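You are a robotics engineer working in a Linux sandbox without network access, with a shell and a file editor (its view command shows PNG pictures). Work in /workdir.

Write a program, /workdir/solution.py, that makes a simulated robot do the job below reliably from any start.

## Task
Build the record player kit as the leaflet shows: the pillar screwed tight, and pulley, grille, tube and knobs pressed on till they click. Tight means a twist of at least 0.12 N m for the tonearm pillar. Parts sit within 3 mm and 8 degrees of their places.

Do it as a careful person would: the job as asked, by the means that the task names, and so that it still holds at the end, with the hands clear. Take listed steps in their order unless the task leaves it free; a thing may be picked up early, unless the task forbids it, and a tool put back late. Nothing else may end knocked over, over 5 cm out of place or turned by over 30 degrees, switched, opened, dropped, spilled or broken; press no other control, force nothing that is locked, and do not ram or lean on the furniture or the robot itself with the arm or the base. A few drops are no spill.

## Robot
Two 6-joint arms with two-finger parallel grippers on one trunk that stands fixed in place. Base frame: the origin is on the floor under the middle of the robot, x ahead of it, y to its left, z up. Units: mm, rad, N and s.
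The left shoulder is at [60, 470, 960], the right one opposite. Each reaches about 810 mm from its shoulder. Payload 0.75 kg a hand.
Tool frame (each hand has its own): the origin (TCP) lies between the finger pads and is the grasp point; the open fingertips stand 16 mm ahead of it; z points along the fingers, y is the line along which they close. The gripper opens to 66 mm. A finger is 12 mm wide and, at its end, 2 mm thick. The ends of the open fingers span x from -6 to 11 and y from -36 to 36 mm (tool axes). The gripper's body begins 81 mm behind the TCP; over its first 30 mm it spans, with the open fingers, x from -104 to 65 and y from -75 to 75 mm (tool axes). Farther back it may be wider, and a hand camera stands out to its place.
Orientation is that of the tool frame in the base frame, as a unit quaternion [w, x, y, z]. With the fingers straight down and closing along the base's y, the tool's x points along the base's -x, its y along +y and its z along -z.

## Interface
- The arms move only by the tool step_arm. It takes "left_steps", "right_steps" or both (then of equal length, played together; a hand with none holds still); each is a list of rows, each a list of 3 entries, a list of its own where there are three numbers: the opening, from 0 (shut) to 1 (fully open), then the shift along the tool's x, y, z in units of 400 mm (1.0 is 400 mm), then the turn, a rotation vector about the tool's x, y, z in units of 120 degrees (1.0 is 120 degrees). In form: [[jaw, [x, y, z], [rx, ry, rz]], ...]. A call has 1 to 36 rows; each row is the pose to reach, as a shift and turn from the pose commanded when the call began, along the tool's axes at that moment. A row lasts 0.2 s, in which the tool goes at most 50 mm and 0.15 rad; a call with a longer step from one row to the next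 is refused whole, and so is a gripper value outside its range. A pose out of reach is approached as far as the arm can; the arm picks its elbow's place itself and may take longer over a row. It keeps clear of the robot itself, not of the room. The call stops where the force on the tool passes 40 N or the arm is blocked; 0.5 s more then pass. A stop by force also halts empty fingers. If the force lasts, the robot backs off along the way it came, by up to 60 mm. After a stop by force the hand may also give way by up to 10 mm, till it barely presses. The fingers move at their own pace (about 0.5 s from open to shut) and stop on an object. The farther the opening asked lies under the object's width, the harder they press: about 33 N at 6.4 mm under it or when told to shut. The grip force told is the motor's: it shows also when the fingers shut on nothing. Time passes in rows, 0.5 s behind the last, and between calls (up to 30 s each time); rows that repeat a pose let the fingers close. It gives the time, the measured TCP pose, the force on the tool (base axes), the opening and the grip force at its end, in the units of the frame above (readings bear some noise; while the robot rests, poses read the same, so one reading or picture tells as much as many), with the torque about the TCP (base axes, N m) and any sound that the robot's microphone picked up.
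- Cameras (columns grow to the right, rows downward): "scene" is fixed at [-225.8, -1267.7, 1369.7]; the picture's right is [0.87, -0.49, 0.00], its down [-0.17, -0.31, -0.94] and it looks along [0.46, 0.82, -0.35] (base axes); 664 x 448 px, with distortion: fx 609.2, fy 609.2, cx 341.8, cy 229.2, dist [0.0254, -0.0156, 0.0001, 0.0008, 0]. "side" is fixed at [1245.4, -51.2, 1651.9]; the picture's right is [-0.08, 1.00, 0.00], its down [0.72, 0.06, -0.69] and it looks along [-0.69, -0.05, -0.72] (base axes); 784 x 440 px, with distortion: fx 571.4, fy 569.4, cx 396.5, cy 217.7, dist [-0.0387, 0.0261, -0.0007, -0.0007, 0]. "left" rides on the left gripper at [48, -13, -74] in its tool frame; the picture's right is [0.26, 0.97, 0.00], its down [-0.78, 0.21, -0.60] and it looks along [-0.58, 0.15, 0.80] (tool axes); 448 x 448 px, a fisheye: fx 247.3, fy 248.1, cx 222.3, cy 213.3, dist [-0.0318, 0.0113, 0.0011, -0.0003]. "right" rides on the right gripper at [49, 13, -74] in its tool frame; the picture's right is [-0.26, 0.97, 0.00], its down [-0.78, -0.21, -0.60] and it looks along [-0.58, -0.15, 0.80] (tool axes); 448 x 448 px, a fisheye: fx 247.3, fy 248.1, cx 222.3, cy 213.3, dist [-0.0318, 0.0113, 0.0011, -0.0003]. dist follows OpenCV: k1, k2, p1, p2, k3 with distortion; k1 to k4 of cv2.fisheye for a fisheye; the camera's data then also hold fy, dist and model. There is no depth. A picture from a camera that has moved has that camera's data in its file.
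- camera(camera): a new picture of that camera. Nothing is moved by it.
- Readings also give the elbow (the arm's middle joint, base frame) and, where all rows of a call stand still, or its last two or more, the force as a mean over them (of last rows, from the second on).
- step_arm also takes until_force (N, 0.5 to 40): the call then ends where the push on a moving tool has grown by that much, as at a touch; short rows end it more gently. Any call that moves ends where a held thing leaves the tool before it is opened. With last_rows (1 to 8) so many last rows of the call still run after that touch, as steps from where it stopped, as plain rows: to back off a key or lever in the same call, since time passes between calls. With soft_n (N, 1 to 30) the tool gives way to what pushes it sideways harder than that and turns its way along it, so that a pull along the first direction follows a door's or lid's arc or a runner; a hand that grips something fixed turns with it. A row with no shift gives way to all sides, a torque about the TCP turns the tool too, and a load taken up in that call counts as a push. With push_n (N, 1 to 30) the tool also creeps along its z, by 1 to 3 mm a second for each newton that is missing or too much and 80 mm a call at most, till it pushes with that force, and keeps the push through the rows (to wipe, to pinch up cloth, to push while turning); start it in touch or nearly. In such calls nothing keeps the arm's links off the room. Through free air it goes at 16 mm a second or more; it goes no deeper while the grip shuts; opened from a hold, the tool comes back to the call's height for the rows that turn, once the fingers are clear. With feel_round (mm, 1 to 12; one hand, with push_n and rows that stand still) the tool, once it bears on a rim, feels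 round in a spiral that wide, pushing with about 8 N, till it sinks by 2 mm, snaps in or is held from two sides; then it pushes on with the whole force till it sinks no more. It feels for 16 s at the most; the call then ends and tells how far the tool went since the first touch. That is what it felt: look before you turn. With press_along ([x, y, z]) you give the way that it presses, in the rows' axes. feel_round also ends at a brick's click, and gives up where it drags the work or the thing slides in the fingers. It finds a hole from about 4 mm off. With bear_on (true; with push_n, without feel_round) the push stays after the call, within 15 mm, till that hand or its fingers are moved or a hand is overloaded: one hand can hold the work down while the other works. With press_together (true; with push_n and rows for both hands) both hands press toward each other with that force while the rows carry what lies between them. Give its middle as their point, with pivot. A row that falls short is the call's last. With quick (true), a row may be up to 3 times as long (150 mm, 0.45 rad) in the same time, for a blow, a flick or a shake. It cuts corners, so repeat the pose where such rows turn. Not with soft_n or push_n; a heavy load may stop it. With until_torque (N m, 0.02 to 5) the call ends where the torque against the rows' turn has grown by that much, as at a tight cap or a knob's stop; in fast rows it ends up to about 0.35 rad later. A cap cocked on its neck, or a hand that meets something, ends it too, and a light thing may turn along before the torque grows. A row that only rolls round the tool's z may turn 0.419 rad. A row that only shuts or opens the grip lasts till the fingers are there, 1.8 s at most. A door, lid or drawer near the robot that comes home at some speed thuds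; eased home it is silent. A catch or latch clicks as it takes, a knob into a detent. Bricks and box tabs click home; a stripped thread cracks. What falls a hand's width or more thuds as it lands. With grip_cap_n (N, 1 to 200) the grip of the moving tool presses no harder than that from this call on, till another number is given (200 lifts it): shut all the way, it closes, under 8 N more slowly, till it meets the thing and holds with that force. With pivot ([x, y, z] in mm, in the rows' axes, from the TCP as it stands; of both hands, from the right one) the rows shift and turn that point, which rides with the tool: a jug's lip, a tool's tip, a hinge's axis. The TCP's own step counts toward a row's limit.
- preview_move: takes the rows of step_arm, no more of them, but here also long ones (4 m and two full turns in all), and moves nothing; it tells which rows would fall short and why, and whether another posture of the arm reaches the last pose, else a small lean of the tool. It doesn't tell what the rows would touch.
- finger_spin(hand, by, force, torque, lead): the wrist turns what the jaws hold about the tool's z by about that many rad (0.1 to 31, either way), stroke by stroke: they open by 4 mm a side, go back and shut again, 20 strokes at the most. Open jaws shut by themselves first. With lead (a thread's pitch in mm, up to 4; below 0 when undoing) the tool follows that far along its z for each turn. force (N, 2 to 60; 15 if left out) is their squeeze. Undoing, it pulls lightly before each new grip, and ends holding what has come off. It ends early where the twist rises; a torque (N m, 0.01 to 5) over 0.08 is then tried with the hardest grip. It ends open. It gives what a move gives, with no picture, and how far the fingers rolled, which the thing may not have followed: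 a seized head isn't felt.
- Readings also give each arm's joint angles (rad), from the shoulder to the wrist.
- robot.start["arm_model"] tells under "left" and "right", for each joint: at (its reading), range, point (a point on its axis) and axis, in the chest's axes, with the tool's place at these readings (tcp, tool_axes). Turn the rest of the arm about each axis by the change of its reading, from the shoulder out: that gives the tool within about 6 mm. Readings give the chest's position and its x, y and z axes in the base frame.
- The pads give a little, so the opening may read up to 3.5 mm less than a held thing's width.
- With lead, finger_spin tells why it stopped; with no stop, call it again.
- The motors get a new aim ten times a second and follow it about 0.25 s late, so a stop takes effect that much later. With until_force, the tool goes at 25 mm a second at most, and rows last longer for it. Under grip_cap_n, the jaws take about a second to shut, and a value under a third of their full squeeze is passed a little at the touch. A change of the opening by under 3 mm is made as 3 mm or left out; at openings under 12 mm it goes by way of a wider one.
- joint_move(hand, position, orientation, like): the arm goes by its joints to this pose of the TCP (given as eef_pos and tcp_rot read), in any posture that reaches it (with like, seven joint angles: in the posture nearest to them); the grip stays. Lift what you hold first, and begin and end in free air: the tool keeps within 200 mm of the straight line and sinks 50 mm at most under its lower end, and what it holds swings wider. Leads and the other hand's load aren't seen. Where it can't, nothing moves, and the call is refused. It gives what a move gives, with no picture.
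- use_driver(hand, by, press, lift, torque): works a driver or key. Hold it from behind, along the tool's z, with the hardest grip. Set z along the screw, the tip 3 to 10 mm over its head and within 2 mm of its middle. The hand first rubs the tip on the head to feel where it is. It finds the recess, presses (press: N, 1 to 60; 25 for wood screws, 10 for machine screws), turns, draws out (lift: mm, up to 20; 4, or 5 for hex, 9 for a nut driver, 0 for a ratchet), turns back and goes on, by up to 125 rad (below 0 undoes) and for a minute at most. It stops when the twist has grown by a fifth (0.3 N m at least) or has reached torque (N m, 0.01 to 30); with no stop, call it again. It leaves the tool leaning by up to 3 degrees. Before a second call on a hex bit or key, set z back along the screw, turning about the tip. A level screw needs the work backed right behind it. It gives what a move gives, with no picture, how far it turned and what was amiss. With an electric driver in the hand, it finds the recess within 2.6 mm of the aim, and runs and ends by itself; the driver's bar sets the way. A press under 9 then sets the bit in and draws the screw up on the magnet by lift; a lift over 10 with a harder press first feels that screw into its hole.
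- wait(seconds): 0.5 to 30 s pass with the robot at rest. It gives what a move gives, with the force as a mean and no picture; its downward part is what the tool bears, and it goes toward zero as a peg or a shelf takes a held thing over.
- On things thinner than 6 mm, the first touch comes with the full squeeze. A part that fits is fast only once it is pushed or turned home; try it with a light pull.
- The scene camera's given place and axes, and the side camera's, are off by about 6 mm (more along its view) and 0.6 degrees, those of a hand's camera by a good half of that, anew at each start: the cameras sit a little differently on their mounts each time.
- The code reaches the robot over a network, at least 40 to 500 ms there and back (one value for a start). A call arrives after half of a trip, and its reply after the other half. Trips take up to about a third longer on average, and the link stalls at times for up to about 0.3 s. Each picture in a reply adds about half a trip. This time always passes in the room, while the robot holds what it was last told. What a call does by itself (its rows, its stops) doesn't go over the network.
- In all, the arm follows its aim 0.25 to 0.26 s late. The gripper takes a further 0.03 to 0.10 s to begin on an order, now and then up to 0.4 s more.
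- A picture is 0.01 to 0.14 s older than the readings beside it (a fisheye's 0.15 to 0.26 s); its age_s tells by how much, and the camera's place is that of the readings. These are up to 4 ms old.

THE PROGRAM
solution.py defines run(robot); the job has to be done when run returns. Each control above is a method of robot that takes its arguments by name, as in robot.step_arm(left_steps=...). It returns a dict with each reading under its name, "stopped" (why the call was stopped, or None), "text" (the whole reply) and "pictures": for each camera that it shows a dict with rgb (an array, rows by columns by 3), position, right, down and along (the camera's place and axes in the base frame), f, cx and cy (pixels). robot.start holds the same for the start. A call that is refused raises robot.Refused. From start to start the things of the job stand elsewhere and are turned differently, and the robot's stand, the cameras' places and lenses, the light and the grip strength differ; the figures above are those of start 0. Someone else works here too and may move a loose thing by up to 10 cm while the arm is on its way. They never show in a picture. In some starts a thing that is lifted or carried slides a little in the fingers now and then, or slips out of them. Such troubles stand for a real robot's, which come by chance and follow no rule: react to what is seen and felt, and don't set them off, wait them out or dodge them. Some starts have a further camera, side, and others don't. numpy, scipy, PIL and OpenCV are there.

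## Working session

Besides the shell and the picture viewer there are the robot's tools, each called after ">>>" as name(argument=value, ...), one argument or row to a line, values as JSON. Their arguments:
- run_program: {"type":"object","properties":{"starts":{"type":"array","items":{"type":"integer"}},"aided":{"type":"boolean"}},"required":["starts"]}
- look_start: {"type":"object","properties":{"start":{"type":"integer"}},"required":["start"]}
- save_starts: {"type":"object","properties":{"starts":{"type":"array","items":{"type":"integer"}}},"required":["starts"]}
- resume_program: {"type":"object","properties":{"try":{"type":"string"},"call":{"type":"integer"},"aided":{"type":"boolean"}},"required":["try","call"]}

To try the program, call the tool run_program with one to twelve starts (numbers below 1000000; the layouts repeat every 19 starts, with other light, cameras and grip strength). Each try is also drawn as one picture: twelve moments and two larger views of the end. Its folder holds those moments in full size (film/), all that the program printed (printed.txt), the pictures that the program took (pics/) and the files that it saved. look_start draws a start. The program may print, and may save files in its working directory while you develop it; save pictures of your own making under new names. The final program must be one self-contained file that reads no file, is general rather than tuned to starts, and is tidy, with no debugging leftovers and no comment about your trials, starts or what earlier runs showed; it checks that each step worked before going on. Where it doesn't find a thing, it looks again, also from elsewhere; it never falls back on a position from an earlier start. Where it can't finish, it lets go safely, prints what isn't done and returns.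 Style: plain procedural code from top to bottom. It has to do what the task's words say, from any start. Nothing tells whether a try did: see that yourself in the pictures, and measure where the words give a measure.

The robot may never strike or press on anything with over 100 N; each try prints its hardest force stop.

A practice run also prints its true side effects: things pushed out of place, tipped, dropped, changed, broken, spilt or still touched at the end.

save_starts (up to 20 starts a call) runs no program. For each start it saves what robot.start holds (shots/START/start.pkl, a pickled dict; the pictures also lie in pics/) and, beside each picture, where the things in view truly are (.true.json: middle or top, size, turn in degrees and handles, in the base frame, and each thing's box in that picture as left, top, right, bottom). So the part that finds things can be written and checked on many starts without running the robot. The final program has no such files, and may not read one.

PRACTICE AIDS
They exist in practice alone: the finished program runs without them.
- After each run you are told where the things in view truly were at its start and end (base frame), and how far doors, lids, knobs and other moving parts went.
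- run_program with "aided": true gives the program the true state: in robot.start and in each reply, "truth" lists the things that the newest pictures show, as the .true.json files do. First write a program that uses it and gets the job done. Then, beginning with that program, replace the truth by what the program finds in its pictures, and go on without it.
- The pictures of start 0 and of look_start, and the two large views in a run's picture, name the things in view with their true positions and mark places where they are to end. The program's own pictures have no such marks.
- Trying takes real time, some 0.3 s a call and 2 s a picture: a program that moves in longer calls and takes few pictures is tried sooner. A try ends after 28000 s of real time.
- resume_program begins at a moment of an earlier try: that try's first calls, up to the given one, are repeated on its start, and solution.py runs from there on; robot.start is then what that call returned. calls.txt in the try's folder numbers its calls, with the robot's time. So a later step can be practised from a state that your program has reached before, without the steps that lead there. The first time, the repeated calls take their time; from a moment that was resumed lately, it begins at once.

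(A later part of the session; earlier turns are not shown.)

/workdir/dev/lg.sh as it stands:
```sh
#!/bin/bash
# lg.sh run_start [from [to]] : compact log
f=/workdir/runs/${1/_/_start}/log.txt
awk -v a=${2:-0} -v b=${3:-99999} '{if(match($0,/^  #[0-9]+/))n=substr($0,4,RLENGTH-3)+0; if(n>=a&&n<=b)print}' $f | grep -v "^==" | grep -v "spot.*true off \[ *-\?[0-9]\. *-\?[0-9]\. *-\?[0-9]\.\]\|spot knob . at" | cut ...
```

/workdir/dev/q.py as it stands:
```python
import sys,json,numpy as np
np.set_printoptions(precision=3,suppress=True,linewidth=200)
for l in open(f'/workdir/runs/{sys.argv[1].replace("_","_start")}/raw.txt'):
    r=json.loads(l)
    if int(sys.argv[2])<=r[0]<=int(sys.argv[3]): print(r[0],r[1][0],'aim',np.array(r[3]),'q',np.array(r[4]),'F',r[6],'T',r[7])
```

>>> run_program(
  starts=[1918,5700,5701,5702,5703,5704,5705,5706,5716,5718],
  aided=true,
)

```text
start 1918: the program ran to its end; ended at 1988 s after 1439 calls; force stops 2, the hardest at 40 N; side effects: none; picture: runs/044_start1918/film.png
truly, at the start (base frame, mm): player plinth middle [506.0, -33.0, 772.0], turned 176.0 degrees; brass bearing bush middle [693.0, 166.0, 759.0], turned 160.0 degrees; small motor middle [488.0, 169.0, 766.0], turned 123.0 degrees; rubber idler wheel middle [510.0, -407.0, 751.0], turned -174.0 degrees; drive hub middle [449.0, 287.0, 777.0], turned -91.0 degrees; turntable platter middle [609.0, 284.0, 765.0], turned -1.0 degrees; singles adapter middle [440.0, -433.0, 751.0], turned -90.0 degrees; forked arm rest middle [590.0, -310.0, 782.0], turned -90.0 degrees; tonearm middle [547.0, -245.0, 764.0], turned -90.0 degrees; counterweight middle [679.0, -241.0, 758.0], turned 114.0 degrees; pickup cartridge middle [677.0, -286.0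, 758.0], turned -11.0 degrees; small speaker middle [665.0, -433.0, 758.0], turned -90.0 degrees; motor pulley middle [555.0, -333.0, 753.0], turned 177.0 degrees; tonearm pillar middle [549.0, -292.0, 757.0], turned 2.0 degrees; speaker grille middle [590.0, -433.0, 753.0], turned -90.0 degrees; amplifier tube middle [691.0, -330.0, 757.0], turned -113.0 degrees
truly, at the end (base frame, mm): player plinth middle [352.0, -28.0, 772.0], turned 169.0 degrees; brass bearing bush middle [406.0, -38.0, 777.0], turned 106.0 degrees; small motor middle [462.0, -12.0, 781.0], turned -171.0 degrees; rubber idler wheel middle [446.0, -28.0, 798.0], turned -118.0 degrees; drive hub middle [406.0, -38.0, 800.0], turned 117.0 degrees; turntable platter middle [406.0, -39.0, 812.0], turned 5.0 degrees; singles adapter middle [405.0, -38.0, 822.0], turned -84.0 degrees; forked arm rest middle [304.0, 11.0, 802.0], turned 169.0 degrees; tonearm middle [297.0, -27.0, 832.0], turned 168.0 degrees; counterweight middle [280.0, -105.0, 832.0], turned 167.0 degrees; pickup cartridge middle [280.0, -234.0, 748.0], turned 105.0 degrees; small speaker middle [665.0, -433.0, 758.0], turned -90.0 degrees; motor pulley middle [462.0, -12.0, 797.0], turned 161.0 degrees; tonearm pillar middle [286.0, -78.0, 804.0], turned -161.0 degrees; speaker grille middle [590.0, -433.0, 753.0], turned -90.0 degrees; amplifier tube middle [693.0, -331.0, 757.0], turned -35.0 degrees

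start 5700: the program ran to its end; ended at 2621 s after 1622 calls; force stops 0; side effects: none; picture: runs/044_start5700/film.png
truly, at the start (base frame, mm): player plinth middle [550.0, 70.0, 772.0], turned -90.0 degrees; brass bearing bush middle [514.0, 237.0, 752.0], turned -27.0 degrees; small motor middle [443.0, 231.0, 755.0], turned -3.0 degrees; rubber idler wheel middle [511.0, -314.0, 751.0], turned -91.0 degrees; drive hub middle [447.0, 339.0, 770.0], turned 48.0 degrees; turntable platter middle [600.0, 380.0, 765.0], turned 0.0 degrees; singles adapter middle [440.0, -333.0, 751.0], turned -90.0 degrees; forked arm rest middle [590.0, -210.0, 782.0], turned -90.0 degrees; tonearm middle [547.0, -145.0, 764.0], turned -90.0 degrees; counterweight middle [519.0, -92.0, 749.0], turned -11.0 degrees; pickup cartridge middle [569.0, -262.0, 758.0], turned -180.0 degrees; small speaker middle [724.0, -314.0, 755.0], turned 152.0 degrees; motor pulley middle [623.0, -220.0, 753.0], turned 31.0 degrees; tonearm pillar middle [690.0, -221.0, 757.0], turned 114.0 degrees; speaker grille middle [590.0, -333.0, 753.0], turned -90.0 degrees; amplifier tube middle [681.0, -155.0, 756.0], turned 51.0 degrees
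truly, at the end (base frame, mm): player plinth middle [289.0, 41.0, 772.0], turned -91.0 degrees; small motor middle [256.0, 147.0, 781.0], turned 78.0 degrees; rubber idler wheel middle [274.0, 133.0, 798.0], turned -158.0 degrees; drive hub middle [290.0, 97.0, 800.0], turned -81.0 degrees; turntable platter middle [291.0, 97.0, 812.0], turned -152.0 degrees; singles adapter middle [291.0, 97.0, 822.0], turned -77.0 degrees; forked arm rest middle [260.0, -14.0, 802.0], turned -90.0 degrees; tonearm middle [298.0, -15.0, 832.0], turned -91.0 degrees; counterweight middle [378.0, -16.0, 832.0], turned 89.0 degrees; pickup cartridge middle [214.0, -14.0, 834.0], turned 89.0 degrees; small speaker middle [359.0, -73.0, 778.0], turned -29.0 degrees; motor pulley middle [256.0, 147.0, 797.0], turned 52.0 degrees; tonearm pillar middle [350.0, -16.0, 804.0], turned -47.0 degrees; speaker grille middle [359.0, -73.0, 788.0], turned -52.0 degrees; amplifier tube middle [292.0, -71.0, 804.0], turned -43.0 degrees; ribbed knob middle [203.0, -75.0, 793.0], turned 3.0 degrees

start 5701: the program ran to its end; ended at 2219 s after 1511 calls; force stops 0; side effects: none; picture: runs/044_start5701/film.png
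truly, at the start (base frame, mm): player plinth middle [551.0, -15.0, 772.0], turned -90.0 degrees; brass bearing bush middle [410.0, 390.0, 759.0], turned -152.0 degrees; small motor middle [556.0, 434.0, 755.0], turned -178.0 degrees; rubber idler wheel middle [515.0, -433.0, 751.0], turned -90.0 degrees; drive hub middle [398.0, 285.0, 765.0], turned 103.0 degrees; turntable platter middle [600.0, 280.0, 765.0], turned 0.0 degrees; singles adapter middle [503.0, -321.0, 753.0], turned 2.0 degrees; forked arm rest middle [590.0, -310.0, 782.0], turned -90.0 degrees; tonearm middle [547.0, -245.0, 764.0], turned -90.0 degrees; counterweight middle [628.0, -355.0, 758.0], turned -59.0 degrees; pickup cartridge middle [632.0, -304.0, 758.0], turned -6.0 degrees; small speaker middle [718.0, -395.0, 751.0], turned 104.0 degrees; motor pulley middle [716.0, -342.0, 747.0], turned 20.0 degrees; tonearm pillar middle [537.0, -372.0, 757.0], turned -173.0 degrees; speaker grille middle [590.0, -433.0, 753.0], turned -90.0 degrees; amplifier tube middle [720.0, -254.0, 750.0], turned 2.0 degrees
truly, at the end (base frame, mm): player plinth middle [284.0, -22.0, 772.0], turned -90.0 degrees; brass bearing bush middle [284.0, 33.0, 777.0], turned -151.0 degrees; small motor middle [248.0, 84.0, 781.0], turned -129.0 degrees; rubber idler wheel middle [267.0, 70.0, 798.0], turned -27.0 degrees; drive hub middle [284.0, 33.0, 800.0], turned 15.0 degrees; turntable platter middle [283.0, 32.0, 812.0], turned 33.0 degrees; singles adapter middle [284.0, 33.0, 822.0], turned 70.0 degrees; forked arm rest middle [256.0, -77.0, 802.0], turned -90.0 degrees; tonearm middle [293.0, -77.0, 832.0], turned -89.0 degrees; counterweight middle [374.0, -76.0, 832.0], turned 91.0 degrees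; pickup cartridge middle [210.0, -78.0, 833.0], turned 92.0 degrees; small speaker middle [356.0, -134.0, 778.0], turned -106.0 degrees; motor pulley middle [248.0, 84.0, 797.0], turned 132.0 degrees; tonearm pillar middle [346.0, -77.0, 804.0], turned -127.0 degrees; speaker grille middle [356.0, -134.0, 788.0], turned -27.0 degrees; amplifier tube middle [289.0, -134.0, 804.0], turned 42.0 degrees

start 5702: the program ran to its end; ended at 2245 s after 1689 calls; force stops 1, the hardest at 42 N; side effects: none; picture: runs/044_start5702/film.png
truly, at the start (base frame, mm): player plinth middle [546.0, 12.0, 772.0], turned 3.0 degrees; brass bearing bush middle [477.0, 347.0, 759.0], turned -25.0 degrees; small motor middle [476.0, 216.0, 766.0], turned 113.0 degrees; rubber idler wheel middle [515.0, -433.0, 751.0], turned -90.0 degrees; drive hub middle [489.0, 291.0, 770.0], turned -36.0 degrees; turntable platter middle [611.0, 277.0, 765.0], turned 1.0 degrees; singles adapter middle [440.0, -433.0, 751.0], turned -90.0 degrees; forked arm rest middle [590.0, -310.0, 782.0], turned -90.0 degrees; tonearm middle [547.0, -245.0, 764.0], turned -90.0 degrees; counterweight middle [678.0, -169.0, 752.0], turned 128.0 degrees; pickup cartridge middle [540.0, -376.0, 758.0], turned -85.0 degrees; small speaker middle [724.0, -432.0, 751.0], turned -73.0 degrees; motor pulley middle [680.0, -227.0, 753.0], turned 7.0 degrees; tonearm pillar middle [556.0, -158.0, 751.0], turned -72.0 degrees; speaker grille middle [590.0, -433.0, 753.0], turned -90.0 degrees; amplifier tube middle [628.0, -367.0, 757.0], turned -37.0 degrees
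truly, at the end (base frame, mm): player plinth middle [327.0, -62.0, 772.0], turned 2.0 degrees; brass bearing bush middle [271.0, -64.0, 777.0], turned -65.0 degrees; small motor middle [223.0, -100.0, 781.0], turned 127.0 degrees; rubber idler wheel middle [235.0, -81.0, 798.0], turned -49.0 degrees; drive hub middle [272.0, -64.0, 800.0], turned -175.0 degrees; turntable platter middle [272.0, -65.0, 812.0], turned 15.0 degrees; singles adapter middle [272.0, -64.0, 822.0], turned -65.0 degrees; forked arm rest middle [382.0, -89.0, 802.0], turned -178.0 degrees; tonearm middle [381.0, -52.0, 832.0], turned 2.0 degrees; counterweight middle [379.0, 28.0, 832.0], turned -178.0 degrees; pickup cartridge middle [384.0, -135.0, 833.0], turned 3.0 degrees; small speaker middle [436.0, 13.0, 778.0], turned 50.0 degrees; motor pulley middle [223.0, -100.0, 797.0], turned -4.0 degrees; tonearm pillar middle [380.0, 2.0, 804.0], turned 47.0 degrees; speaker grille middle [437.0, 13.0, 788.0], turned -60.0 degrees; amplifier tube middle [438.0, -54.0, 804.0], turned 1.0 degrees

start 5703: the program ran to its end; ended at 2553 s after 1847 calls; force stops 0; side effects: none; picture: runs/044_start5703/film.png
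truly, at the start (base frame, mm): player plinth middle [550.0, -26.0, 772.0], turned -92.0 degrees; brass bearing bush middle [506.0, 451.0, 753.0], turned 101.0 degrees; small motor middle [369.0, 361.0, 755.0], turned 51.0 degrees; rubber idler wheel middle [722.0, -399.0, 745.0], turned 37.0 degrees; drive hub middle [470.0, 236.0, 770.0], turned -71.0 degrees; turntable platter middle [600.0, 280.0, 765.0], turned 0.0 degrees; singles adapter middle [410.0, -387.0, 751.0], turned 113.0 degrees; forked arm rest middle [590.0, -310.0, 782.0], turned -90.0 degrees; tonearm middle [547.0, -245.0, 764.0], turned -90.0 degrees; counterweight middle [553.0, -190.0, 752.0], turned -98.0 degrees; pickup cartridge middle [535.0, -361.0, 758.0], turned 10.0 degrees; small speaker middle [652.0, -392.0, 757.0], turned -10.0 degrees; motor pulley middle [520.0, -279.0, 753.0], turned 34.0 degrees; tonearm pillar middle [718.0, -289.0, 751.0], turned -1.0 degrees; speaker grille middle [564.0, -425.0, 753.0], turned 117.0 degrees; amplifier tube middle [705.0, -341.0, 755.0], turned -30.0 degrees
truly, at the end (base frame, mm): player plinth middle [291.0, -27.0, 772.0], turned -91.0 degrees; brass bearing bush middle [292.0, 27.0, 778.0], turned 4.0 degrees; small motor middle [258.0, 79.0, 781.0], turned 13.0 degrees; rubber idler wheel middle [276.0, 65.0, 798.0], turned 153.0 degrees; drive hub middle [292.0, 27.0, 801.0], turned -33.0 degrees; turntable platter middle [292.0, 27.0, 813.0], turned -149.0 degrees; singles adapter middle [292.0, 28.0, 824.0], turned -140.0 degrees; forked arm rest middle [261.0, -82.0, 802.0], turned -91.0 degrees; tonearm middle [299.0, -83.0, 832.0], turned -91.0 degrees; counterweight middle [380.0, -85.0, 832.0], turned 89.0 degrees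; pickup cartridge middle [216.0, -82.0, 833.0], turned -91.0 degrees; small speaker middle [360.0, -141.0, 778.0], turned -36.0 degrees; motor pulley middle [258.0, 79.0, 797.0], turned 76.0 degrees; tonearm pillar middle [352.0, -84.0, 804.0], turned -180.0 degrees; speaker grille middle [360.0, -141.0, 788.0], turned 172.0 degrees; amplifier tube middle [293.0, -139.0, 804.0], turned 119.0 degrees

start 5704: the program ran to its end; ended at 2474 s after 1794 calls; force stops 1, the hardest at 40 N; side effects: none; picture: runs/044_start5704/film.png
truly, at the start (base frame, mm): player plinth middle [482.0, 3.0, 772.0], turned -170.0 degrees; brass bearing bush middle [442.0, 506.0, 753.0], turned -71.0 degrees; small motor middle [480.0, 176.0, 755.0], turned -7.0 degrees; rubber idler wheel middle [515.0, -383.0, 751.0], turned -90.0 degrees; drive hub middle [370.0, 351.0, 765.0], turned -109.0 degrees; turntable platter middle [600.0, 330.0, 765.0], turned 0.0 degrees; singles adapter middle [444.0, -404.0, 751.0], turned -160.0 degrees; forked arm rest middle [590.0, -260.0, 782.0], turned -90.0 degrees; tonearm middle [547.0, -195.0, 764.0], turned -90.0 degrees; counterweight middle [550.0, -256.0, 758.0], turned -177.0 degrees; pickup cartridge middle [535.0, -319.0, 758.0], turned 159.0 degrees; small speaker middle [665.0, -383.0, 758.0], turned -90.0 degrees; motor pulley middle [564.0, -156.0, 747.0], turned 104.0 degrees; tonearm pillar middle [582.0, -353.0, 770.0], turned 9.0 degrees; speaker grille middle [590.0, -383.0, 753.0], turned -90.0 degrees; amplifier tube middle [760.0, -392.0, 751.0], turned -41.0 degrees
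truly, at the end (base frame, mm): player plinth middle [344.0, -24.0, 772.0], turned -169.0 degrees; brass bearing bush middle [399.0, -14.0, 777.0], turned -102.0 degrees; small motor middle [441.0, 31.0, 781.0], turned -39.0 degrees; rubber idler wheel middle [431.0, 10.0, 798.0], turned 28.0 degrees; drive hub middle [399.0, -14.0, 800.0], turned 26.0 degrees; turntable platter middle [399.0, -15.0, 812.0], turned -49.0 degrees; singles adapter middle [399.0, -15.0, 822.0], turned -123.0 degrees; forked arm rest middle [285.0, -6.0, 802.0], turned -170.0 degrees; tonearm middle [292.0, -43.0, 832.0], turned -169.0 degrees; counterweight middle [307.0, -121.0, 832.0], turned -169.0 degrees; pickup cartridge middle [276.0, 39.0, 834.0], turned -169.0 degrees; small speaker middle [248.0, -115.0, 778.0], turned -83.0 degrees; motor pulley middle [441.0, 31.0, 797.0], turned 112.0 degrees; tonearm pillar middle [302.0, -95.0, 804.0], turned -124.0 degrees; speaker grille middle [248.0, -115.0, 788.0], turned -64.0 degrees; amplifier tube middle [235.0, -50.0, 804.0], turned 31.0 degrees

start 5705: the program ran to its end; ended at 2621 s after 1848 calls; force stops 0; side effects: none; picture: runs/044_start5705/film.png
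truly, at the start (base frame, mm): player plinth middle [550.0, 70.0, 772.0], turned -90.0 degrees; brass bearing bush middle [459.0, 518.0, 752.0], turned -168.0 degrees; small motor middle [502.0, 236.0, 762.0], turned -7.0 degrees; rubber idler wheel middle [535.0, -300.0, 751.0], turned -173.0 degrees; drive hub middle [470.0, 341.0, 770.0], turned -14.0 degrees; turntable platter middle [600.0, 380.0, 765.0], turned 0.0 degrees; singles adapter middle [410.0, -137.0, 751.0], turned 149.0 degrees; forked arm rest middle [590.0, -210.0, 782.0], turned -90.0 degrees; tonearm middle [547.0, -145.0, 764.0], turned -90.0 degrees; counterweight middle [547.0, -257.0, 758.0], turned -143.0 degrees; pickup cartridge middle [630.0, -226.0, 758.0], turned -53.0 degrees; small speaker middle [665.0, -333.0, 758.0], turned -90.0 degrees; motor pulley middle [719.0, -236.0, 747.0], turned -138.0 degrees; tonearm pillar middle [678.0, -231.0, 757.0], turned 24.0 degrees; speaker grille middle [590.0, -333.0, 753.0], turned -90.0 degrees; amplifier tube middle [682.0, -167.0, 757.0], turned 141.0 degrees
truly, at the end (base frame, mm): player plinth middle [291.0, 42.0, 772.0], turned -92.0 degrees; brass bearing bush middle [292.0, 98.0, 777.0], turned -133.0 degrees; small motor middle [258.0, 148.0, 781.0], turned 57.0 degrees; rubber idler wheel middle [277.0, 135.0, 798.0], turned 35.0 degrees; drive hub middle [292.0, 98.0, 800.0], turned -80.0 degrees; turntable platter middle [292.0, 98.0, 812.0], turned -151.0 degrees; singles adapter middle [292.0, 98.0, 822.0], turned -122.0 degrees; forked arm rest middle [261.0, -13.0, 802.0], turned -91.0 degrees; tonearm middle [298.0, -14.0, 832.0], turned -91.0 degrees; counterweight middle [378.0, -16.0, 832.0], turned 89.0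 degrees; pickup cartridge middle [215.0, -13.0, 833.0], turned 88.0 degrees; small speaker middle [359.0, -72.0, 778.0], turned -59.0 degrees; motor pulley middle [258.0, 148.0, 797.0], turned -34.0 degrees; tonearm pillar middle [351.0, -15.0, 804.0], turned 89.0 degrees; speaker grille middle [359.0, -72.0, 788.0], turned -97.0 degrees; amplifier tube middle [292.0, -70.0, 804.0], turned -22.0 degrees

start 5706: the program ran to its end; ended at 2534 s after 1680 calls; force stops 3, the hardest at 54 N; side effects: none; picture: runs/044_start5706/film.png
truly, at the start (base frame, mm): player plinth middle [479.0, -19.0, 772.0], turned 167.0 degrees; brass bearing bush middle [470.0, 212.0, 759.0], turned -88.0 degrees; small motor middle [413.0, 131.0, 755.0], turned -136.0 degrees; rubber idler wheel middle [515.0, -433.0, 751.0], turned -90.0 degrees; drive hub middle [462.0, 326.0, 770.0], turned 166.0 degrees; turntable platter middle [600.0, 280.0, 765.0], turned 0.0 degrees; singles adapter middle [412.0, -236.0, 751.0], turned 78.0 degrees; forked arm rest middle [590.0, -310.0, 782.0], turned -90.0 degrees; tonearm middle [547.0, -245.0, 764.0], turned -90.0 degrees; counterweight middle [650.0, -337.0, 758.0], turned 140.0 degrees; pickup cartridge middle [541.0, -364.0, 758.0], turned -115.0 degrees; small speaker middle [674.0, -406.0, 758.0], turned 21.0 degrees; motor pulley middle [714.0, -333.0, 747.0], turned 89.0 degrees; tonearm pillar middle [636.0, -295.0, 757.0], turned -79.0 degrees; speaker grille middle [590.0, -433.0, 753.0], turned -90.0 degrees; amplifier tube middle [743.0, -289.0, 751.0], turned 168.0 degrees
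truly, at the end (base frame, mm): player plinth middle [359.0, 42.0, 772.0], turned 142.0 degrees; brass bearing bush middle [402.0, 8.0, 777.0], turned -178.0 degrees; rubber idler wheel middle [442.0, -1.0, 798.0], turned -16.0 degrees; drive hub middle [401.0, 8.0, 800.0], turned 52.0 degrees; turntable platter middle [401.0, 8.0, 812.0], turned 11.0 degrees; singles adapter middle [401.0, 7.0, 822.0], turned 168.0 degrees; forked arm rest middle [333.0, 98.0, 802.0], turned 144.0 degrees; tonearm middle [259.0, 342.0, 751.0], turned 154.0 degrees; counterweight middle [332.0, 307.0, 752.0], turned -115.0 degrees; pickup cartridge middle [281.0, -240.0, 751.0], turned -160.0 degrees; small speaker middle [674.0, -406.0, 758.0], turned 21.0 degrees; motor pulley middle [464.0, 5.0, 797.0], turned -98.0 degrees; tonearm pillar middle [277.0, 27.0, 804.0], turned 102.0 degrees; speaker grille middle [590.0, -433.0, 753.0], turned -90.0 degrees; amplifier tube middle [743.0, -289.0, 751.0], turned 168.0 degrees; ribbed knob middle [497.0, -347.0, 754.0], turned 144.0 degrees

start 5716: the program ran to its end; ended at 2455 s after 1573 calls; force stops 0; side effects: none; picture: runs/044_start5716/film.png
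truly, at the start (base frame, mm): player plinth middle [550.0, 20.0, 772.0], turned -90.0 degrees; brass bearing bush middle [409.0, 432.0, 759.0], turned -11.0 degrees; small motor middle [410.0, 179.0, 755.0], turned 13.0 degrees; rubber idler wheel middle [521.0, -357.0, 751.0], turned 85.0 degrees; drive hub middle [473.0, 302.0, 770.0], turned 91.0 degrees; turntable platter middle [595.0, 323.0, 765.0], turned -3.0 degrees; singles adapter middle [465.0, -373.0, 751.0], turned -29.0 degrees; forked arm rest middle [590.0, -260.0, 782.0], turned -90.0 degrees; tonearm middle [547.0, -195.0, 764.0], turned -90.0 degrees; counterweight middle [695.0, -148.0, 752.0], turned -158.0 degrees; pickup cartridge middle [552.0, -249.0, 758.0], turned -11.0 degrees; small speaker middle [665.0, -383.0, 758.0], turned -90.0 degrees; motor pulley middle [626.0, -149.0, 747.0], turned 178.0 degrees; tonearm pillar middle [677.0, -237.0, 757.0], turned -74.0 degrees; speaker grille middle [590.0, -383.0, 753.0], turned -90.0 degrees; amplifier tube middle [678.0, -284.0, 757.0], turned 180.0 degrees
truly, at the end (base frame, mm): player plinth middle [288.0, -5.0, 772.0], turned -91.0 degrees; brass bearing bush middle [289.0, 50.0, 777.0], turned -69.0 degrees; small motor middle [254.0, 101.0, 781.0], turned -115.0 degrees; rubber idler wheel middle [273.0, 88.0, 798.0], turned 120.0 degrees; drive hub middle [288.0, 50.0, 800.0], turned 59.0 degrees; turntable platter middle [288.0, 50.0, 812.0], turned 28.0 degrees; singles adapter middle [288.0, 50.0, 822.0], turned 6.0 degrees; forked arm rest middle [258.0, -59.0, 802.0], turned -92.0 degrees; tonearm middle [296.0, -60.0, 832.0], turned -90.0 degrees; counterweight middle [376.0, -61.0, 832.0], turned 90.0 degrees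; pickup cartridge middle [213.0, -60.0, 833.0], turned -91.0 degrees; small speaker middle [358.0, -118.0, 778.0], turned -57.0 degrees; motor pulley middle [254.0, 101.0, 797.0], turned -150.0 degrees; tonearm pillar middle [349.0, -61.0, 804.0], turned -70.0 degrees; speaker grille middle [357.0, -118.0, 788.0], turned -53.0 degrees; amplifier tube middle [290.0, -117.0, 804.0], turned -108.0 degrees

start 5718: the program ran to its end; ended at 3141 s after 1933 calls; force stops 1, the hardest at 46 N; side effects: none; picture: runs/044_start5718/film.png
truly, at the start (base frame, mm): player plinth middle [506.0, -33.0, 772.0], turned 176.0 degrees; brass bearing bush middle [693.0, 166.0, 759.0], turned 160.0 degrees; small motor middle [488.0, 169.0, 766.0], turned 123.0 degrees; rubber idler wheel middle [510.0, -407.0, 751.0], turned -174.0 degrees; drive hub middle [449.0, 287.0, 777.0], turned -91.0 degrees; turntable platter middle [609.0, 284.0, 765.0], turned -1.0 degrees; singles adapter middle [440.0, -433.0, 751.0], turned -90.0 degrees; forked arm rest middle [590.0, -310.0, 782.0], turned -90.0 degrees; tonearm middle [547.0, -245.0, 764.0], turned -90.0 degrees; counterweight middle [679.0, -241.0, 758.0], turned 114.0 degrees; pickup cartridge middle [677.0, -286.0, 758.0], turned -11.0 degrees; small speaker middle [665.0, -433.0, 758.0], turned -90.0 degrees; motor pulley middle [555.0, -333.0, 753.0], turned 177.0 degrees; tonearm pillar middle [549.0, -292.0, 757.0], turned 2.0 degrees; speaker grille middle [590.0, -433.0, 753.0], turned -90.0 degrees; amplifier tube middle [691.0, -330.0, 757.0], turned -113.0 degrees
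truly, at the end (base frame, mm): player plinth middle [339.0, -40.0, 772.0], turned 175.0 degrees; brass bearing bush middle [394.0, -45.0, 777.0], turned 172.0 degrees; small motor middle [447.0, -13.0, 781.0], turned -171.0 degrees; rubber idler wheel middle [433.0, -30.0, 798.0], turned -164.0 degrees; drive hub middle [394.0, -45.0, 797.0], turned 157.0 degrees; turntable platter middle [394.0, -45.0, 812.0], turned 36.0 degrees; singles adapter middle [394.0, -45.0, 822.0], turned -13.0 degrees; forked arm rest middle [287.0, -7.0, 802.0], turned 175.0 degrees; tonearm middle [284.0, -43.0, 832.0], turned 175.0 degrees; counterweight middle [277.0, -124.0, 832.0], turned 175.0 degrees; pickup cartridge middle [290.0, 40.0, 833.0], turned 176.0 degrees; small speaker middle [221.0, -101.0, 778.0], turned -45.0 degrees; motor pulley middle [447.0, -13.0, 797.0], turned 164.0 degrees; tonearm pillar middle [279.0, -96.0, 804.0], turned -42.0 degrees; speaker grille middle [221.0, -101.0, 788.0], turned -71.0 degrees; amplifier tube middle [227.0, -34.0, 804.0], turned 8.0 degrees
```

```bash
cd /workdir && python3 dev/sum.py 044
```

```text
1918 L18 platter: call 1436, clock 1984, cpu 290, real 2927 | 208:spot hub NOT FOUND; 339:bush is not where it was; 371:bush is not where it was; 526:FORCESTOP; 732:plinth is not where it was; 818:plinth is not where it was; 1350:ound no way there; nothing moved; 1356:FORCESTOP; 1391:ound no way there; nothing moved; 1395:ound no way there; nothing moved; 1399:ound no way there; nothing moved; 1403:ound no way there; nothing moved; 1412:ound no way there; nothing moved; 1431:ound no way there; nothing moved; Not done: platter, adapter, rest, tonear | picks {'bush': 3, 'platter': 3} | off {}
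5700 L0 platter: call 1620, clock 2614, cpu 254, real 4211 | 282:motor is not where it was; The record player is built. | picks {'motor': 2, 'speaker': 2} | off {}
5701 L1 platter: call 1509, clock 2214, cpu 235, real 3898 | The record player is built. | picks {} | off {}
5702 L2 platter: call 1687, clock 2241, cpu 226, real 4315 | 358:FORCESTOP; 1147:tube is not where it was; 1166:fingers missed the tube; The record player is built. | picks {'tube': 4} | off {}
5703 L3 platter: call 1845, clock 2548, cpu 292, real 4048 | 1317:fingers missed the tube; 1397:tube couldn't be taken as it lay; The record player is built. | picks {'bush': 2, 'tube': 3} | off {'bush': ([0.0, 0.0, 2.0], 5)}
5704 L4 platter: call 1792, clock 2469, cpu 258, real 3945 | 451:FORCESTOP; 993:counterweight is not where it was; 1090:ound no way there; nothing moved; The record player is built. | picks {'bush': 2, 'counterweight': 2, 'cartridge': 3} | off {'cartridge': ([-0.0, -1.0, 1.0], 5)}
5705 L5 platter: call 1846, clock 2615, cpu 317, real 4188 | 198:spot grille t1 true off [10 8 -0] t0; 198:spot rest t0 true off [1 12 1] t0; 237:spot pulley NOT FOUND; 237:spot speaker t1 true off [10 9 0] t0; 304:spot pulley t1 true off [8 10 -0] t0; 333:motor is not where it was; 815:pillar is not where it was; 1430:fingers missed the grille; 1458:spot grille t0 true off [10 7 1] t0; 1558:heard: snap | row 2 (right han; The record player is built. | picks {'motor': 2, 'pillar': 3, 'grille': 2, 'knob 2': 2} | off {'cartridge': ([3.0, 0.0, 0.0], 0)}
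5706 L6 tonearm: call 1678, clock 2528, cpu 429, real 3772 | 141:spot platter t1 true off [-11 9 -0] t0; 155:spot bush t0 true off [-10 9 -0] t0; 168:spot hub t43 true off [-14 6 -0] t44; 168:spot grille t0 true off [5 10 -0] t0; 168:spot rest t0 true off [3 10 1] t0; 168:spot pulley t88 true off [3 13 0] t90; 168:spot speaker t0 true off [4 12 0] t2; 168:spot tube t90 true off [2 14 -0] t92; 183:spot pillar t90 true off [2 12 -0] t90; 183:spot counterweight t90 true off [4 12 0] t63; 731:pillar is not where it was; 777:spot pillar t91 true off [2 12 1] t90; 1126:FORCESTOP; 1127:FORCESTOP; 1135:FORCESTOP; 1143:cartridge doesn't go in; 1143:ound no way there; nothing moved; 1143:ound no way there; nothing moved; 1214:inspect tonearm NOT SEEN; 1224:inspect tonearm NOT SEEN; 1285:spot tonearm NOT FOUND; 1313:spot counterweight t89 true off [-51 -62 0] t13; 1414:spot tonearm t0 true off [14 40 24] t79; 1448:tonearm doesn't go in; 1545:spot tonearm t88 true off [-14 0 -3] t90; 1545:tonearm couldn't be taken as it lay; 1639:spot tonearm t90 true off [-14 2 -0] t90; 1679:spot counterweight NOT FOUND; 1679:tonearm couldn't be taken as it lay; Not done: tonearm, counterweight, cartri | picks {'pulley': 2, 'pillar': 3, 'tonearm': 4, 'counterweight': 2} | off {'tonearm': ([-11.0, 8.0, -12.0], 79)}
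5716 L16 platter: call 1571, clock 2449, cpu 254, real 3984 | 243:FORCESTOP; The record player is built. | picks {'pulley': 2, 'counterweight': 2} | off {}
5718 L18 platter: call 1931, clock 3135, cpu 295, real 5069 | 416:FORCESTOP; 1078:ound no way there; nothing moved; 1173:ound no way there; nothing moved; The record player is built. | picks {'hub': 2, 'cartridge': 4} | off {'hub': ([-0.0, 2.0, -3.0], 180)}
```

```bash
cd /workdir && dev/lg.sh 044_1918 1318 1400 | cut -c1-700; dev/lg.sh 044_5706 1085 1145| cut -c1-700; dev/lg.sh 044_5718 1045 1290 | cut -c1-400; grep -h "pick cartridge\|pick.* cartridge" runs/044*/log.txt | cut -c1-90
```

```text
#1333 held 0.48 moved [-0.1 -0.3 -0.7] w 16.7 tilt 0/1; #1337 held 0.45 moved [0 0.1 -0.4] w 16.7 tilt 2/3; entry [5.4 -0.3 23.4] [17.4, 12.4, 17.0]; #1350 the right went: [-1.3, -2.2, -8.0]: SANK; 
Setback: it found no way there; nothing moved; #1356 stopped (left hand): the force on the tool passed its limit at 40 N (the readings are from after the stop); #1360 held 0.49 moved [0.1 0.1 -0.3] w 16.7 tilt 6/6; #1369 put_aside ok; 
#1371 locate_plinth [349.3 -30.4] yaw 168.5; 
#1381 inspect platter 0.55 at [-54.8 -0 30.5] err [0.2 0.5 0.2] TRUE [-55.1 0.5 32 ] tilt 0; 
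#1391 inspect adapter 0.29 at [-54.7 -0.2 40.6] err [0.2 -0.3 1.5] TRUE [-53.9 -0.3 42 ] tilt 0; 
Setback: it found no way there; nothing moved; 
#1395 locate_plinth [349 -30.7] yaw 168.3; 
Setback: it found no way there; nothing moved; 
#1399 locate_plinth [349.2 -30.9] yaw 168.3; 
Setback: it found no way there; nothing moved; 

#1086 inspect tonearm 0.43 at [55 8.9 50.5] err [0.1 -0.5 0.9] TRUE [54.7 8.4 52 ] tilt 0; 
#1096 inspect counterweight 0.49 at [55.9 88.9 50.5] err [0 -0 0.3] TRUE [56 88.5 52 ] tilt 47; 
#1096 pick cartridge right w18/18 pitch 22 lean 23 cost 1.5 at [537 -373 758] t0 off [4 9 0] t0; #1108 grasp seen 0.43 miss [0.1 -0.3 1.6] width 16.8; #1109 put seat lean 23; #1125 held 0.44 moved [-0.1 -0.1 -0.3] w 16.8 tilt 1/1; #1126 row 16 (right hand): the force on the tool passed its limit at 54 N (the readings are from after the stop) (hand on the other arm); #1127 stopped (right hand): the force on the tool passed its limit at 54 N (the readings are from after the stop) (hand on the other arm); #1130 held 0.56 moved [-28.7 0.5 -0.5] w 16.8 tilt 20/8; entry [2.4 0.6 132.6] [-1.7, -6.1, 22.8]; #1133 the right went: [-6.0, 1.6, 18.4]; felt [-3 3.9 153 ] [1.2, 1.9, -0.2]; #1135 row 5 (ri
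Setback: the cartridge doesn't go in; 
Setback: it found no way there; nothing moved; 
Setback: it found no way there; nothing moved; 
#1056 held 0.53 moved [-0.1 -0.2 -0.2] w 16.8 tilt 1/2; #1060 held 0.50 moved [-0.1 0.1 -0.1] w 16.8 tilt 2/3; entry [-1.5 3.7 -0.1] [-1.0, -2.8, 10.5]; #1078 the right went: [0.8, 0.8, 0.0]; 
Setback: it found no way there; nothing moved; #1088 held 0.53 moved [-0.1 0.1 0 ] w 16.8 tilt 1/1; #1097 put_aside ok; #1099 track_plinth NONE; 
#1103 locate_plinth [347.2 -30.7] yaw 168.0; 
#1112 inspect platter 0.64 at [-55 -0.5 32 ] err [0.4 2 0.2] TRUE [-55.3 1.5 32 ] tilt 0; 
#1122 inspect adapter 0.64 at [-55.4 -0.3 42 ] err [0.4 -0.4 1.8] TRUE [-55.3 1.5 42 ] tilt 0; 
#1132 inspect rest 0.47 at [55.3 -27.8 20.3] err [0.3 -0.7 1 ] TRUE [53.4 -28.3 22 ] tilt 2; 
#1142 inspect tonearm 0.34 at [54.4 8.6 51.1] err [0.7 0.1 1 ] TRUE [53.2 9.3 52 ] tilt 0; 
#1151 inspect counterweight 0.49 at [55.9 90.3 51.3] err [1.2 1.8 1.7] TRUE [56.8 90.5 52 ] tilt 9; 
#1161 pick cartridge right w18/18 pitch 30 lean 30 cost 1.7 at [279 -249 752] t0 off [4 3 -0] t0; #1172 grasp seen 0.39 miss [-0.2 0.3 0.8] width 16.8; #1173 put seat lean 29; 
Setback: it found no way there; nothing moved; #1199 held 0.45 moved [-0 -0.3 -0.5] w 16.8 tilt 9/9; #1209 put_aside ok; 
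#1211 locate_plinth [356.3 -45.1] yaw 174.4; 
#1221 inspect platter 0.58 at [-54.9 -0.4 32.1] err [0.3 2.1 0.3] TRUE [-54.2 0.3 32 ] tilt 0; 
#1231 inspect adapter 0.45 at [-55.1 -0.3 42.4] err [0.2 -0.2 1.3] TRUE [-54.2 0.3 42 ] tilt 0; 
#1241 inspect rest 0.46 at [56 -28.2 21.6] err [1 0.6 3.4] TRUE [56.7 -28.2 22 ] tilt 3; 
#1250 inspect tonearm 0.45 at [57.4 8.2 51.3] err [2.5 0.3 0 ] TRUE [57.5 8 52 ] tilt 0; 
#1260 inspect counterweight 0.38 at [53.5 89.6 50.9] err [0.4 1.5 1.4] TRUE [53.4 89 52 ] tilt 9; 
#1270 pick cartridge right w24/24 pitch 45 lean 29 cost 7.2 at [280 -265 748] t74 off [4 3 -0] t74; #1281 grasp seen 0.47 miss [-0.8 0.9 1.4] width 22.9; #1282 put stop [295 182] lean 29; #1286 held 0.64 moved [0.1 0.1 0.3] w 22.9 tilt 75/74; 
  #1303 plan_pick cartridge right w18/18 pitch 38 lean 38 cost 3.8 at [ 671. -292.  758.] 
  #1073 plan_pick cartridge right w24/24 pitch 7 lean 6 cost 0.9 at [ 571. -261.  758.] t2
  #992 plan_pick cartridge right w18/18 pitch 15 lean 15 cost 0.7 at [ 639. -302.  758.] t
  #1018 plan_pick cartridge right w18/18 pitch 0 lean 1 cost 0.2 at [ 537. -375.  758.] t1
  #1212 plan_pick cartridge right w18/18 pitch 7 lean 7 cost 0.6 at [ 534. -365.  758.] t1
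  #1077 plan_pick cartridge right w18/18 pitch 30 lean 30 cost 1.7 at [ 541. -315.  758.] 
  #1187 plan_pick cartridge right w24/24 pitch 112 lean 39 cost 9.2 at [ 279. -281.  748.]
  #1233 plan_pick cartridge left w24/24 pitch 38 lean 36 cost 2.0 at [280. 200. 748.] t74 
  #1191 plan_pick cartridge right w18/18 pitch 22 lean 24 cost 1.2 at [ 623. -233.  758.] 
  #1096 plan_pick cartridge right w18/18 pitch 22 lean 23 cost 1.5 at [ 537. -373.  758.] 
  #1074 plan_pick cartridge right w18/18 pitch 7 lean 6 cost 0.7 at [ 555. -251.  758.] t3
  #1027 plan_pick cartridge right w18/18 pitch 38 lean 37 cost 3.6 at [ 671. -293.  758.] 
  #1161 plan_pick cartridge right w18/18 pitch 30 lean 30 cost 1.7 at [ 279. -249.  752.] 
  #1270 plan_pick cartridge right w24/24 pitch 45 lean 29 cost 7.2 at [ 280. -265.  748.] 
  #1316 plan_pick cartridge left w24/24 pitch 45 lean 29 cost 2.0 at [296. 184. 748.] t74 
```

```bash
cd /workdir/dev && python3 q.py 044_1918 1388 1404 | cut -c1-130; sed -n '1388,1396p' ../runs/044_start1918/calls.txt | cut -c1-200; cd ..; dev/lg.sh 044_1918 190 400 | cut -c1-600;  dev/lg.sh 044_1918 510 530 | cut -c1-400;  dev/lg.sh 044_1918 715 830 | cut -c1-400; dev/lg.sh 044_5718 100 200 | tr ';' '\n' | grep hub;  dev/lg.sh 044_5718 480 620 | cut -c1-500
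```

```text
1389 r aim [ 1.058  0.789  0.91  -0.424  1.454  1.723] q [ 1.053  0.796  0.93  -0.42   1.45   1.716] F [-5.1, -9.3, -1.1] T [-0.03
1390 r aim [ 1.058  0.789  0.91  -0.424  1.454  1.723] q [ 1.053  0.796  0.931 -0.421  1.45   1.716] F [-3.5, -8.4, -0.3] T [0.0, 
1392 r aim [ 1.294  0.969  0.703 -0.554  1.734  2.06 ] q [ 1.294  0.969  0.703 -0.554  1.734  2.06 ] F [-2.0, -10.1, 0.0] T [0.03,
1394 r aim [ 1.294  0.969  0.703 -0.554  1.734  2.06 ] q [ 1.294  0.971  0.7   -0.555  1.735  2.061] F [-3.7, -11.3, 0.4] T [0.05,
1396 r aim [ 1.318  0.854  0.898 -0.592  1.586  2.265] q [ 1.318  0.854  0.898 -0.592  1.586  2.265] F [7.5, 13.0, -0.7] T [-0.22,
1398 r aim [ 1.318  0.854  0.898 -0.592  1.586  2.265] q [ 1.318  0.852  0.902 -0.592  1.584  2.267] F [6.7, 13.4, -2.1] T [-0.23,
1400 r aim [ 1.337  0.83   0.927 -0.614  1.551  2.166] q [ 1.337  0.83   0.927 -0.614  1.551  2.166] F [9.1, 19.4, -11.3] T [-0.11
1402 r aim [ 1.337  0.83   0.927 -0.614  1.551  2.166] q [ 1.337  0.83   0.927 -0.614  1.551  2.166] F [8.8, 19.1, -10.4] T [-0.11
1404 r aim [ 1.151  0.975  0.523 -0.202  1.756  2.034] q [ 1.182  0.935  0.51  -0.195  1.774  2.015] F [-0.4, 0.7, 1.2] T [-0.04, 
1388 1934.9 s step_arm
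1389 1935.7 s step_arm
1390 1935.8 s camera
1391 1938.8 s step_arm
1392 1939.7 s step_arm
1393 1939.8 s camera
1394 1941.3 s step_arm
1395 1942.3 s step_arm
1396 1942.5 s camera
#195 examine hub 0.12 ends 0.13 0.05; #208 examine hub 0.12 ends 0.09 0.03; #208 spot hub NOT FOUND true [[449.0, 287.0, 777.0], 0]; 
#208 candidates pillar [0.24, 0.24, 0.12]; #221 examine pillar 0.33 ends 0.22 0.04; #236 examine hub 0.19 ends 0.11 0.11; #249 examine hub 0.18 ends 0.09 0.09; #262 examine hub 0.20 ends 0.17 0.07; 
#262 slide right web [110 101] lean 0 [503.4 -37.8] -> [344 -16] (goal [344 -16]); #274 grasp seen 0.77 miss [-0.3 1.8 0.1] width 26.2; 
#288 locate_plinth [349.3 -30.4] yaw 168.5; 
#288 pick motor left w30/30 pitch 22 lean 21 cost 0.5 at [487 165 767] t1 off [1 4 -1] t0; #302 grasp seen 0.56 miss [0.4 -0.1 -0.2] width 28.6; #303 put seat lean 22; #307 held 0.39 moved [-0.2 0.4 -0.8] w 28.6 tilt 0/1; #311 held 0.37 moved [-0 0.1 -0.2] w 28.6 tilt 0/1; entry [0 -0.1 -5.3] [-3.3, 2.7, 1.8]; left [0.5 -0.4 2.7] [-5.3, 5.7, 8.6]; 
#339 inspect motor 0.11 at [-105 -35.9 -0.5] err [0.2 -1.4 1.3] TRUE [-105.1 -35.7 1 ] tilt 0; 
#339 pick bush left w28/28 pitch 38 lean 38 cost 1.4 at [692 159 760] t0 off [1 7 -1] t0; 
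Setback: the bush is not where it was; #345 track_plinth NONE; 
#348 locate_plinth [350.1 -30.7] yaw 168.5; 
#358 candidates bush [0.07]; #371 examine bush 0.17; 
#371 pick bush left w28/28 pitch 38 lean 38 cost 1.5 at [692 158 760] t1 off [1 8 -1] t0; 
Setback: the bush is not where it was; #377 track_plinth NONE; 
#381 locate_plinth [349.5 -30.7] yaw 168.5; 
#526 row 2 (right hand): the force on the tool passed its limit at 40 N (the readings are from after the stop); pressed 44 [-1.2 1.3 -8.1] [-3.5, -4.3, 0.4]; 

#715 inspect hub 0.12 at [-54.7 0 19.6] err [0.3 0.6 0.9] TRUE [-55.1 0.5 20 ] tilt 0; 
#715 pick platter left w43/43 pitch 0 lean 1 cost 4.2 at [609 279 765] t1 off [-0 5 -0] t0; #725 grasp seen 0.61 miss [-0.3 -0.3 -0.3] width 43.9; #728 held 0.25 moved [-0.1 0.7 -0.2] w 43.9 tilt 1/1; #728 put seat lean 8; #732 track_plinth NONE; 
Setback: the plinth is not where it was; #736 held 0.55 moved [-0 0.1 0 ] w 43.9 tilt 1/1; #746 put_aside ok; #748 track_plinth NONE; 
#752 locate_plinth [349.4 -30.8] yaw 168.5; 
#761 candidates platter [0.16, 0.16, 0.16]; #774 examine platter 0.21; #787 examine platter 0.24; #800 examine platter 0.21; 
#800 pick platter left w43/43 pitch 0 lean 0 cost 3.5 at [298 215 746] t0 off [0 3 -1] t0; #811 grasp seen 0.44 miss [0.6 -0.2 0.4] width 44.2; #814 held 0.52 moved [0.2 0.6 -0.7] w 43.9 tilt 0/0; #814 put seat lean 8; #818 track_plinth NONE; 
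Setback: the plinth is not where it was; #821 held 0.34 moved [-0.1 0.2 0.1] w 43.9 tilt 0/0; #830 put_aside ok; 
#153 examine hub 0.40 ends 0.13 0.23
#492 grasp seen 0.37 miss [-0.5 -0.6 0.5] width 48.4; #493 put stop [300 225] lean 45; #497 held 0.34 moved [-0.6 -0 -0 ] w 48.4 tilt 91/90; 
#506 pick hub left w50/50 pitch 45 lean 45 cost 1.5 at [296 216 765] t90 off [-2 7 39] t90; #520 grasp seen 0.30 miss [-0.7 0.3 1 ] width 48.1; #521 put seat lean 45; #525 held 0.34 moved [0.6 0 0.5] w 48.1 tilt 1/179; #529 held 0.29 moved [0.4 -0.2 1.5] w 48.1 tilt 1/179; entry [0.2 -0.4 -6.7] [-0.8, 5.0, 1.5]; left [0.9 -1.6 -0.6] [-2.7, 7.5, 8.5]; 
#558 inspect hub 0.35 at [-54.9 1.2 20 ] err [1.2 1 0.5] TRUE [-55.3 1.5 17 ] tilt 180; 
#558 pick platter left w43/43 pitch 0 lean 0 cost 4.2 at [609 279 766] t0 off [-0 5 -1] t0; #568 grasp seen 0.49 miss [-0.1 -1.6 1.7] width 44.1; #571 held 0.64 moved [0.1 0.6 -1.5] w 43.8 tilt 0/1; #571 put seat lean 8; #575 held 0.66 moved [0 -0 0] w 43.8 tilt 7/7; #579 held 0.67 moved [0 -0 -0.1] w 43.8 tilt 8/8; entry [0.8 -0.3 -5 ] [0.3, -0.4, -0.8]; left [2.5 -1.6 19.2] [1.6, -3.4, 7.0]; 
#599 inspect platter 0.34 at [-54.9 0 48.1] err [0.1 18.1 10.5] TRUE [-54.1 0.7 49 ] tilt 13; pressed 36 [-8.1 -4.6 -17.4] [2.8, 3.5, 32.4]; 
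```

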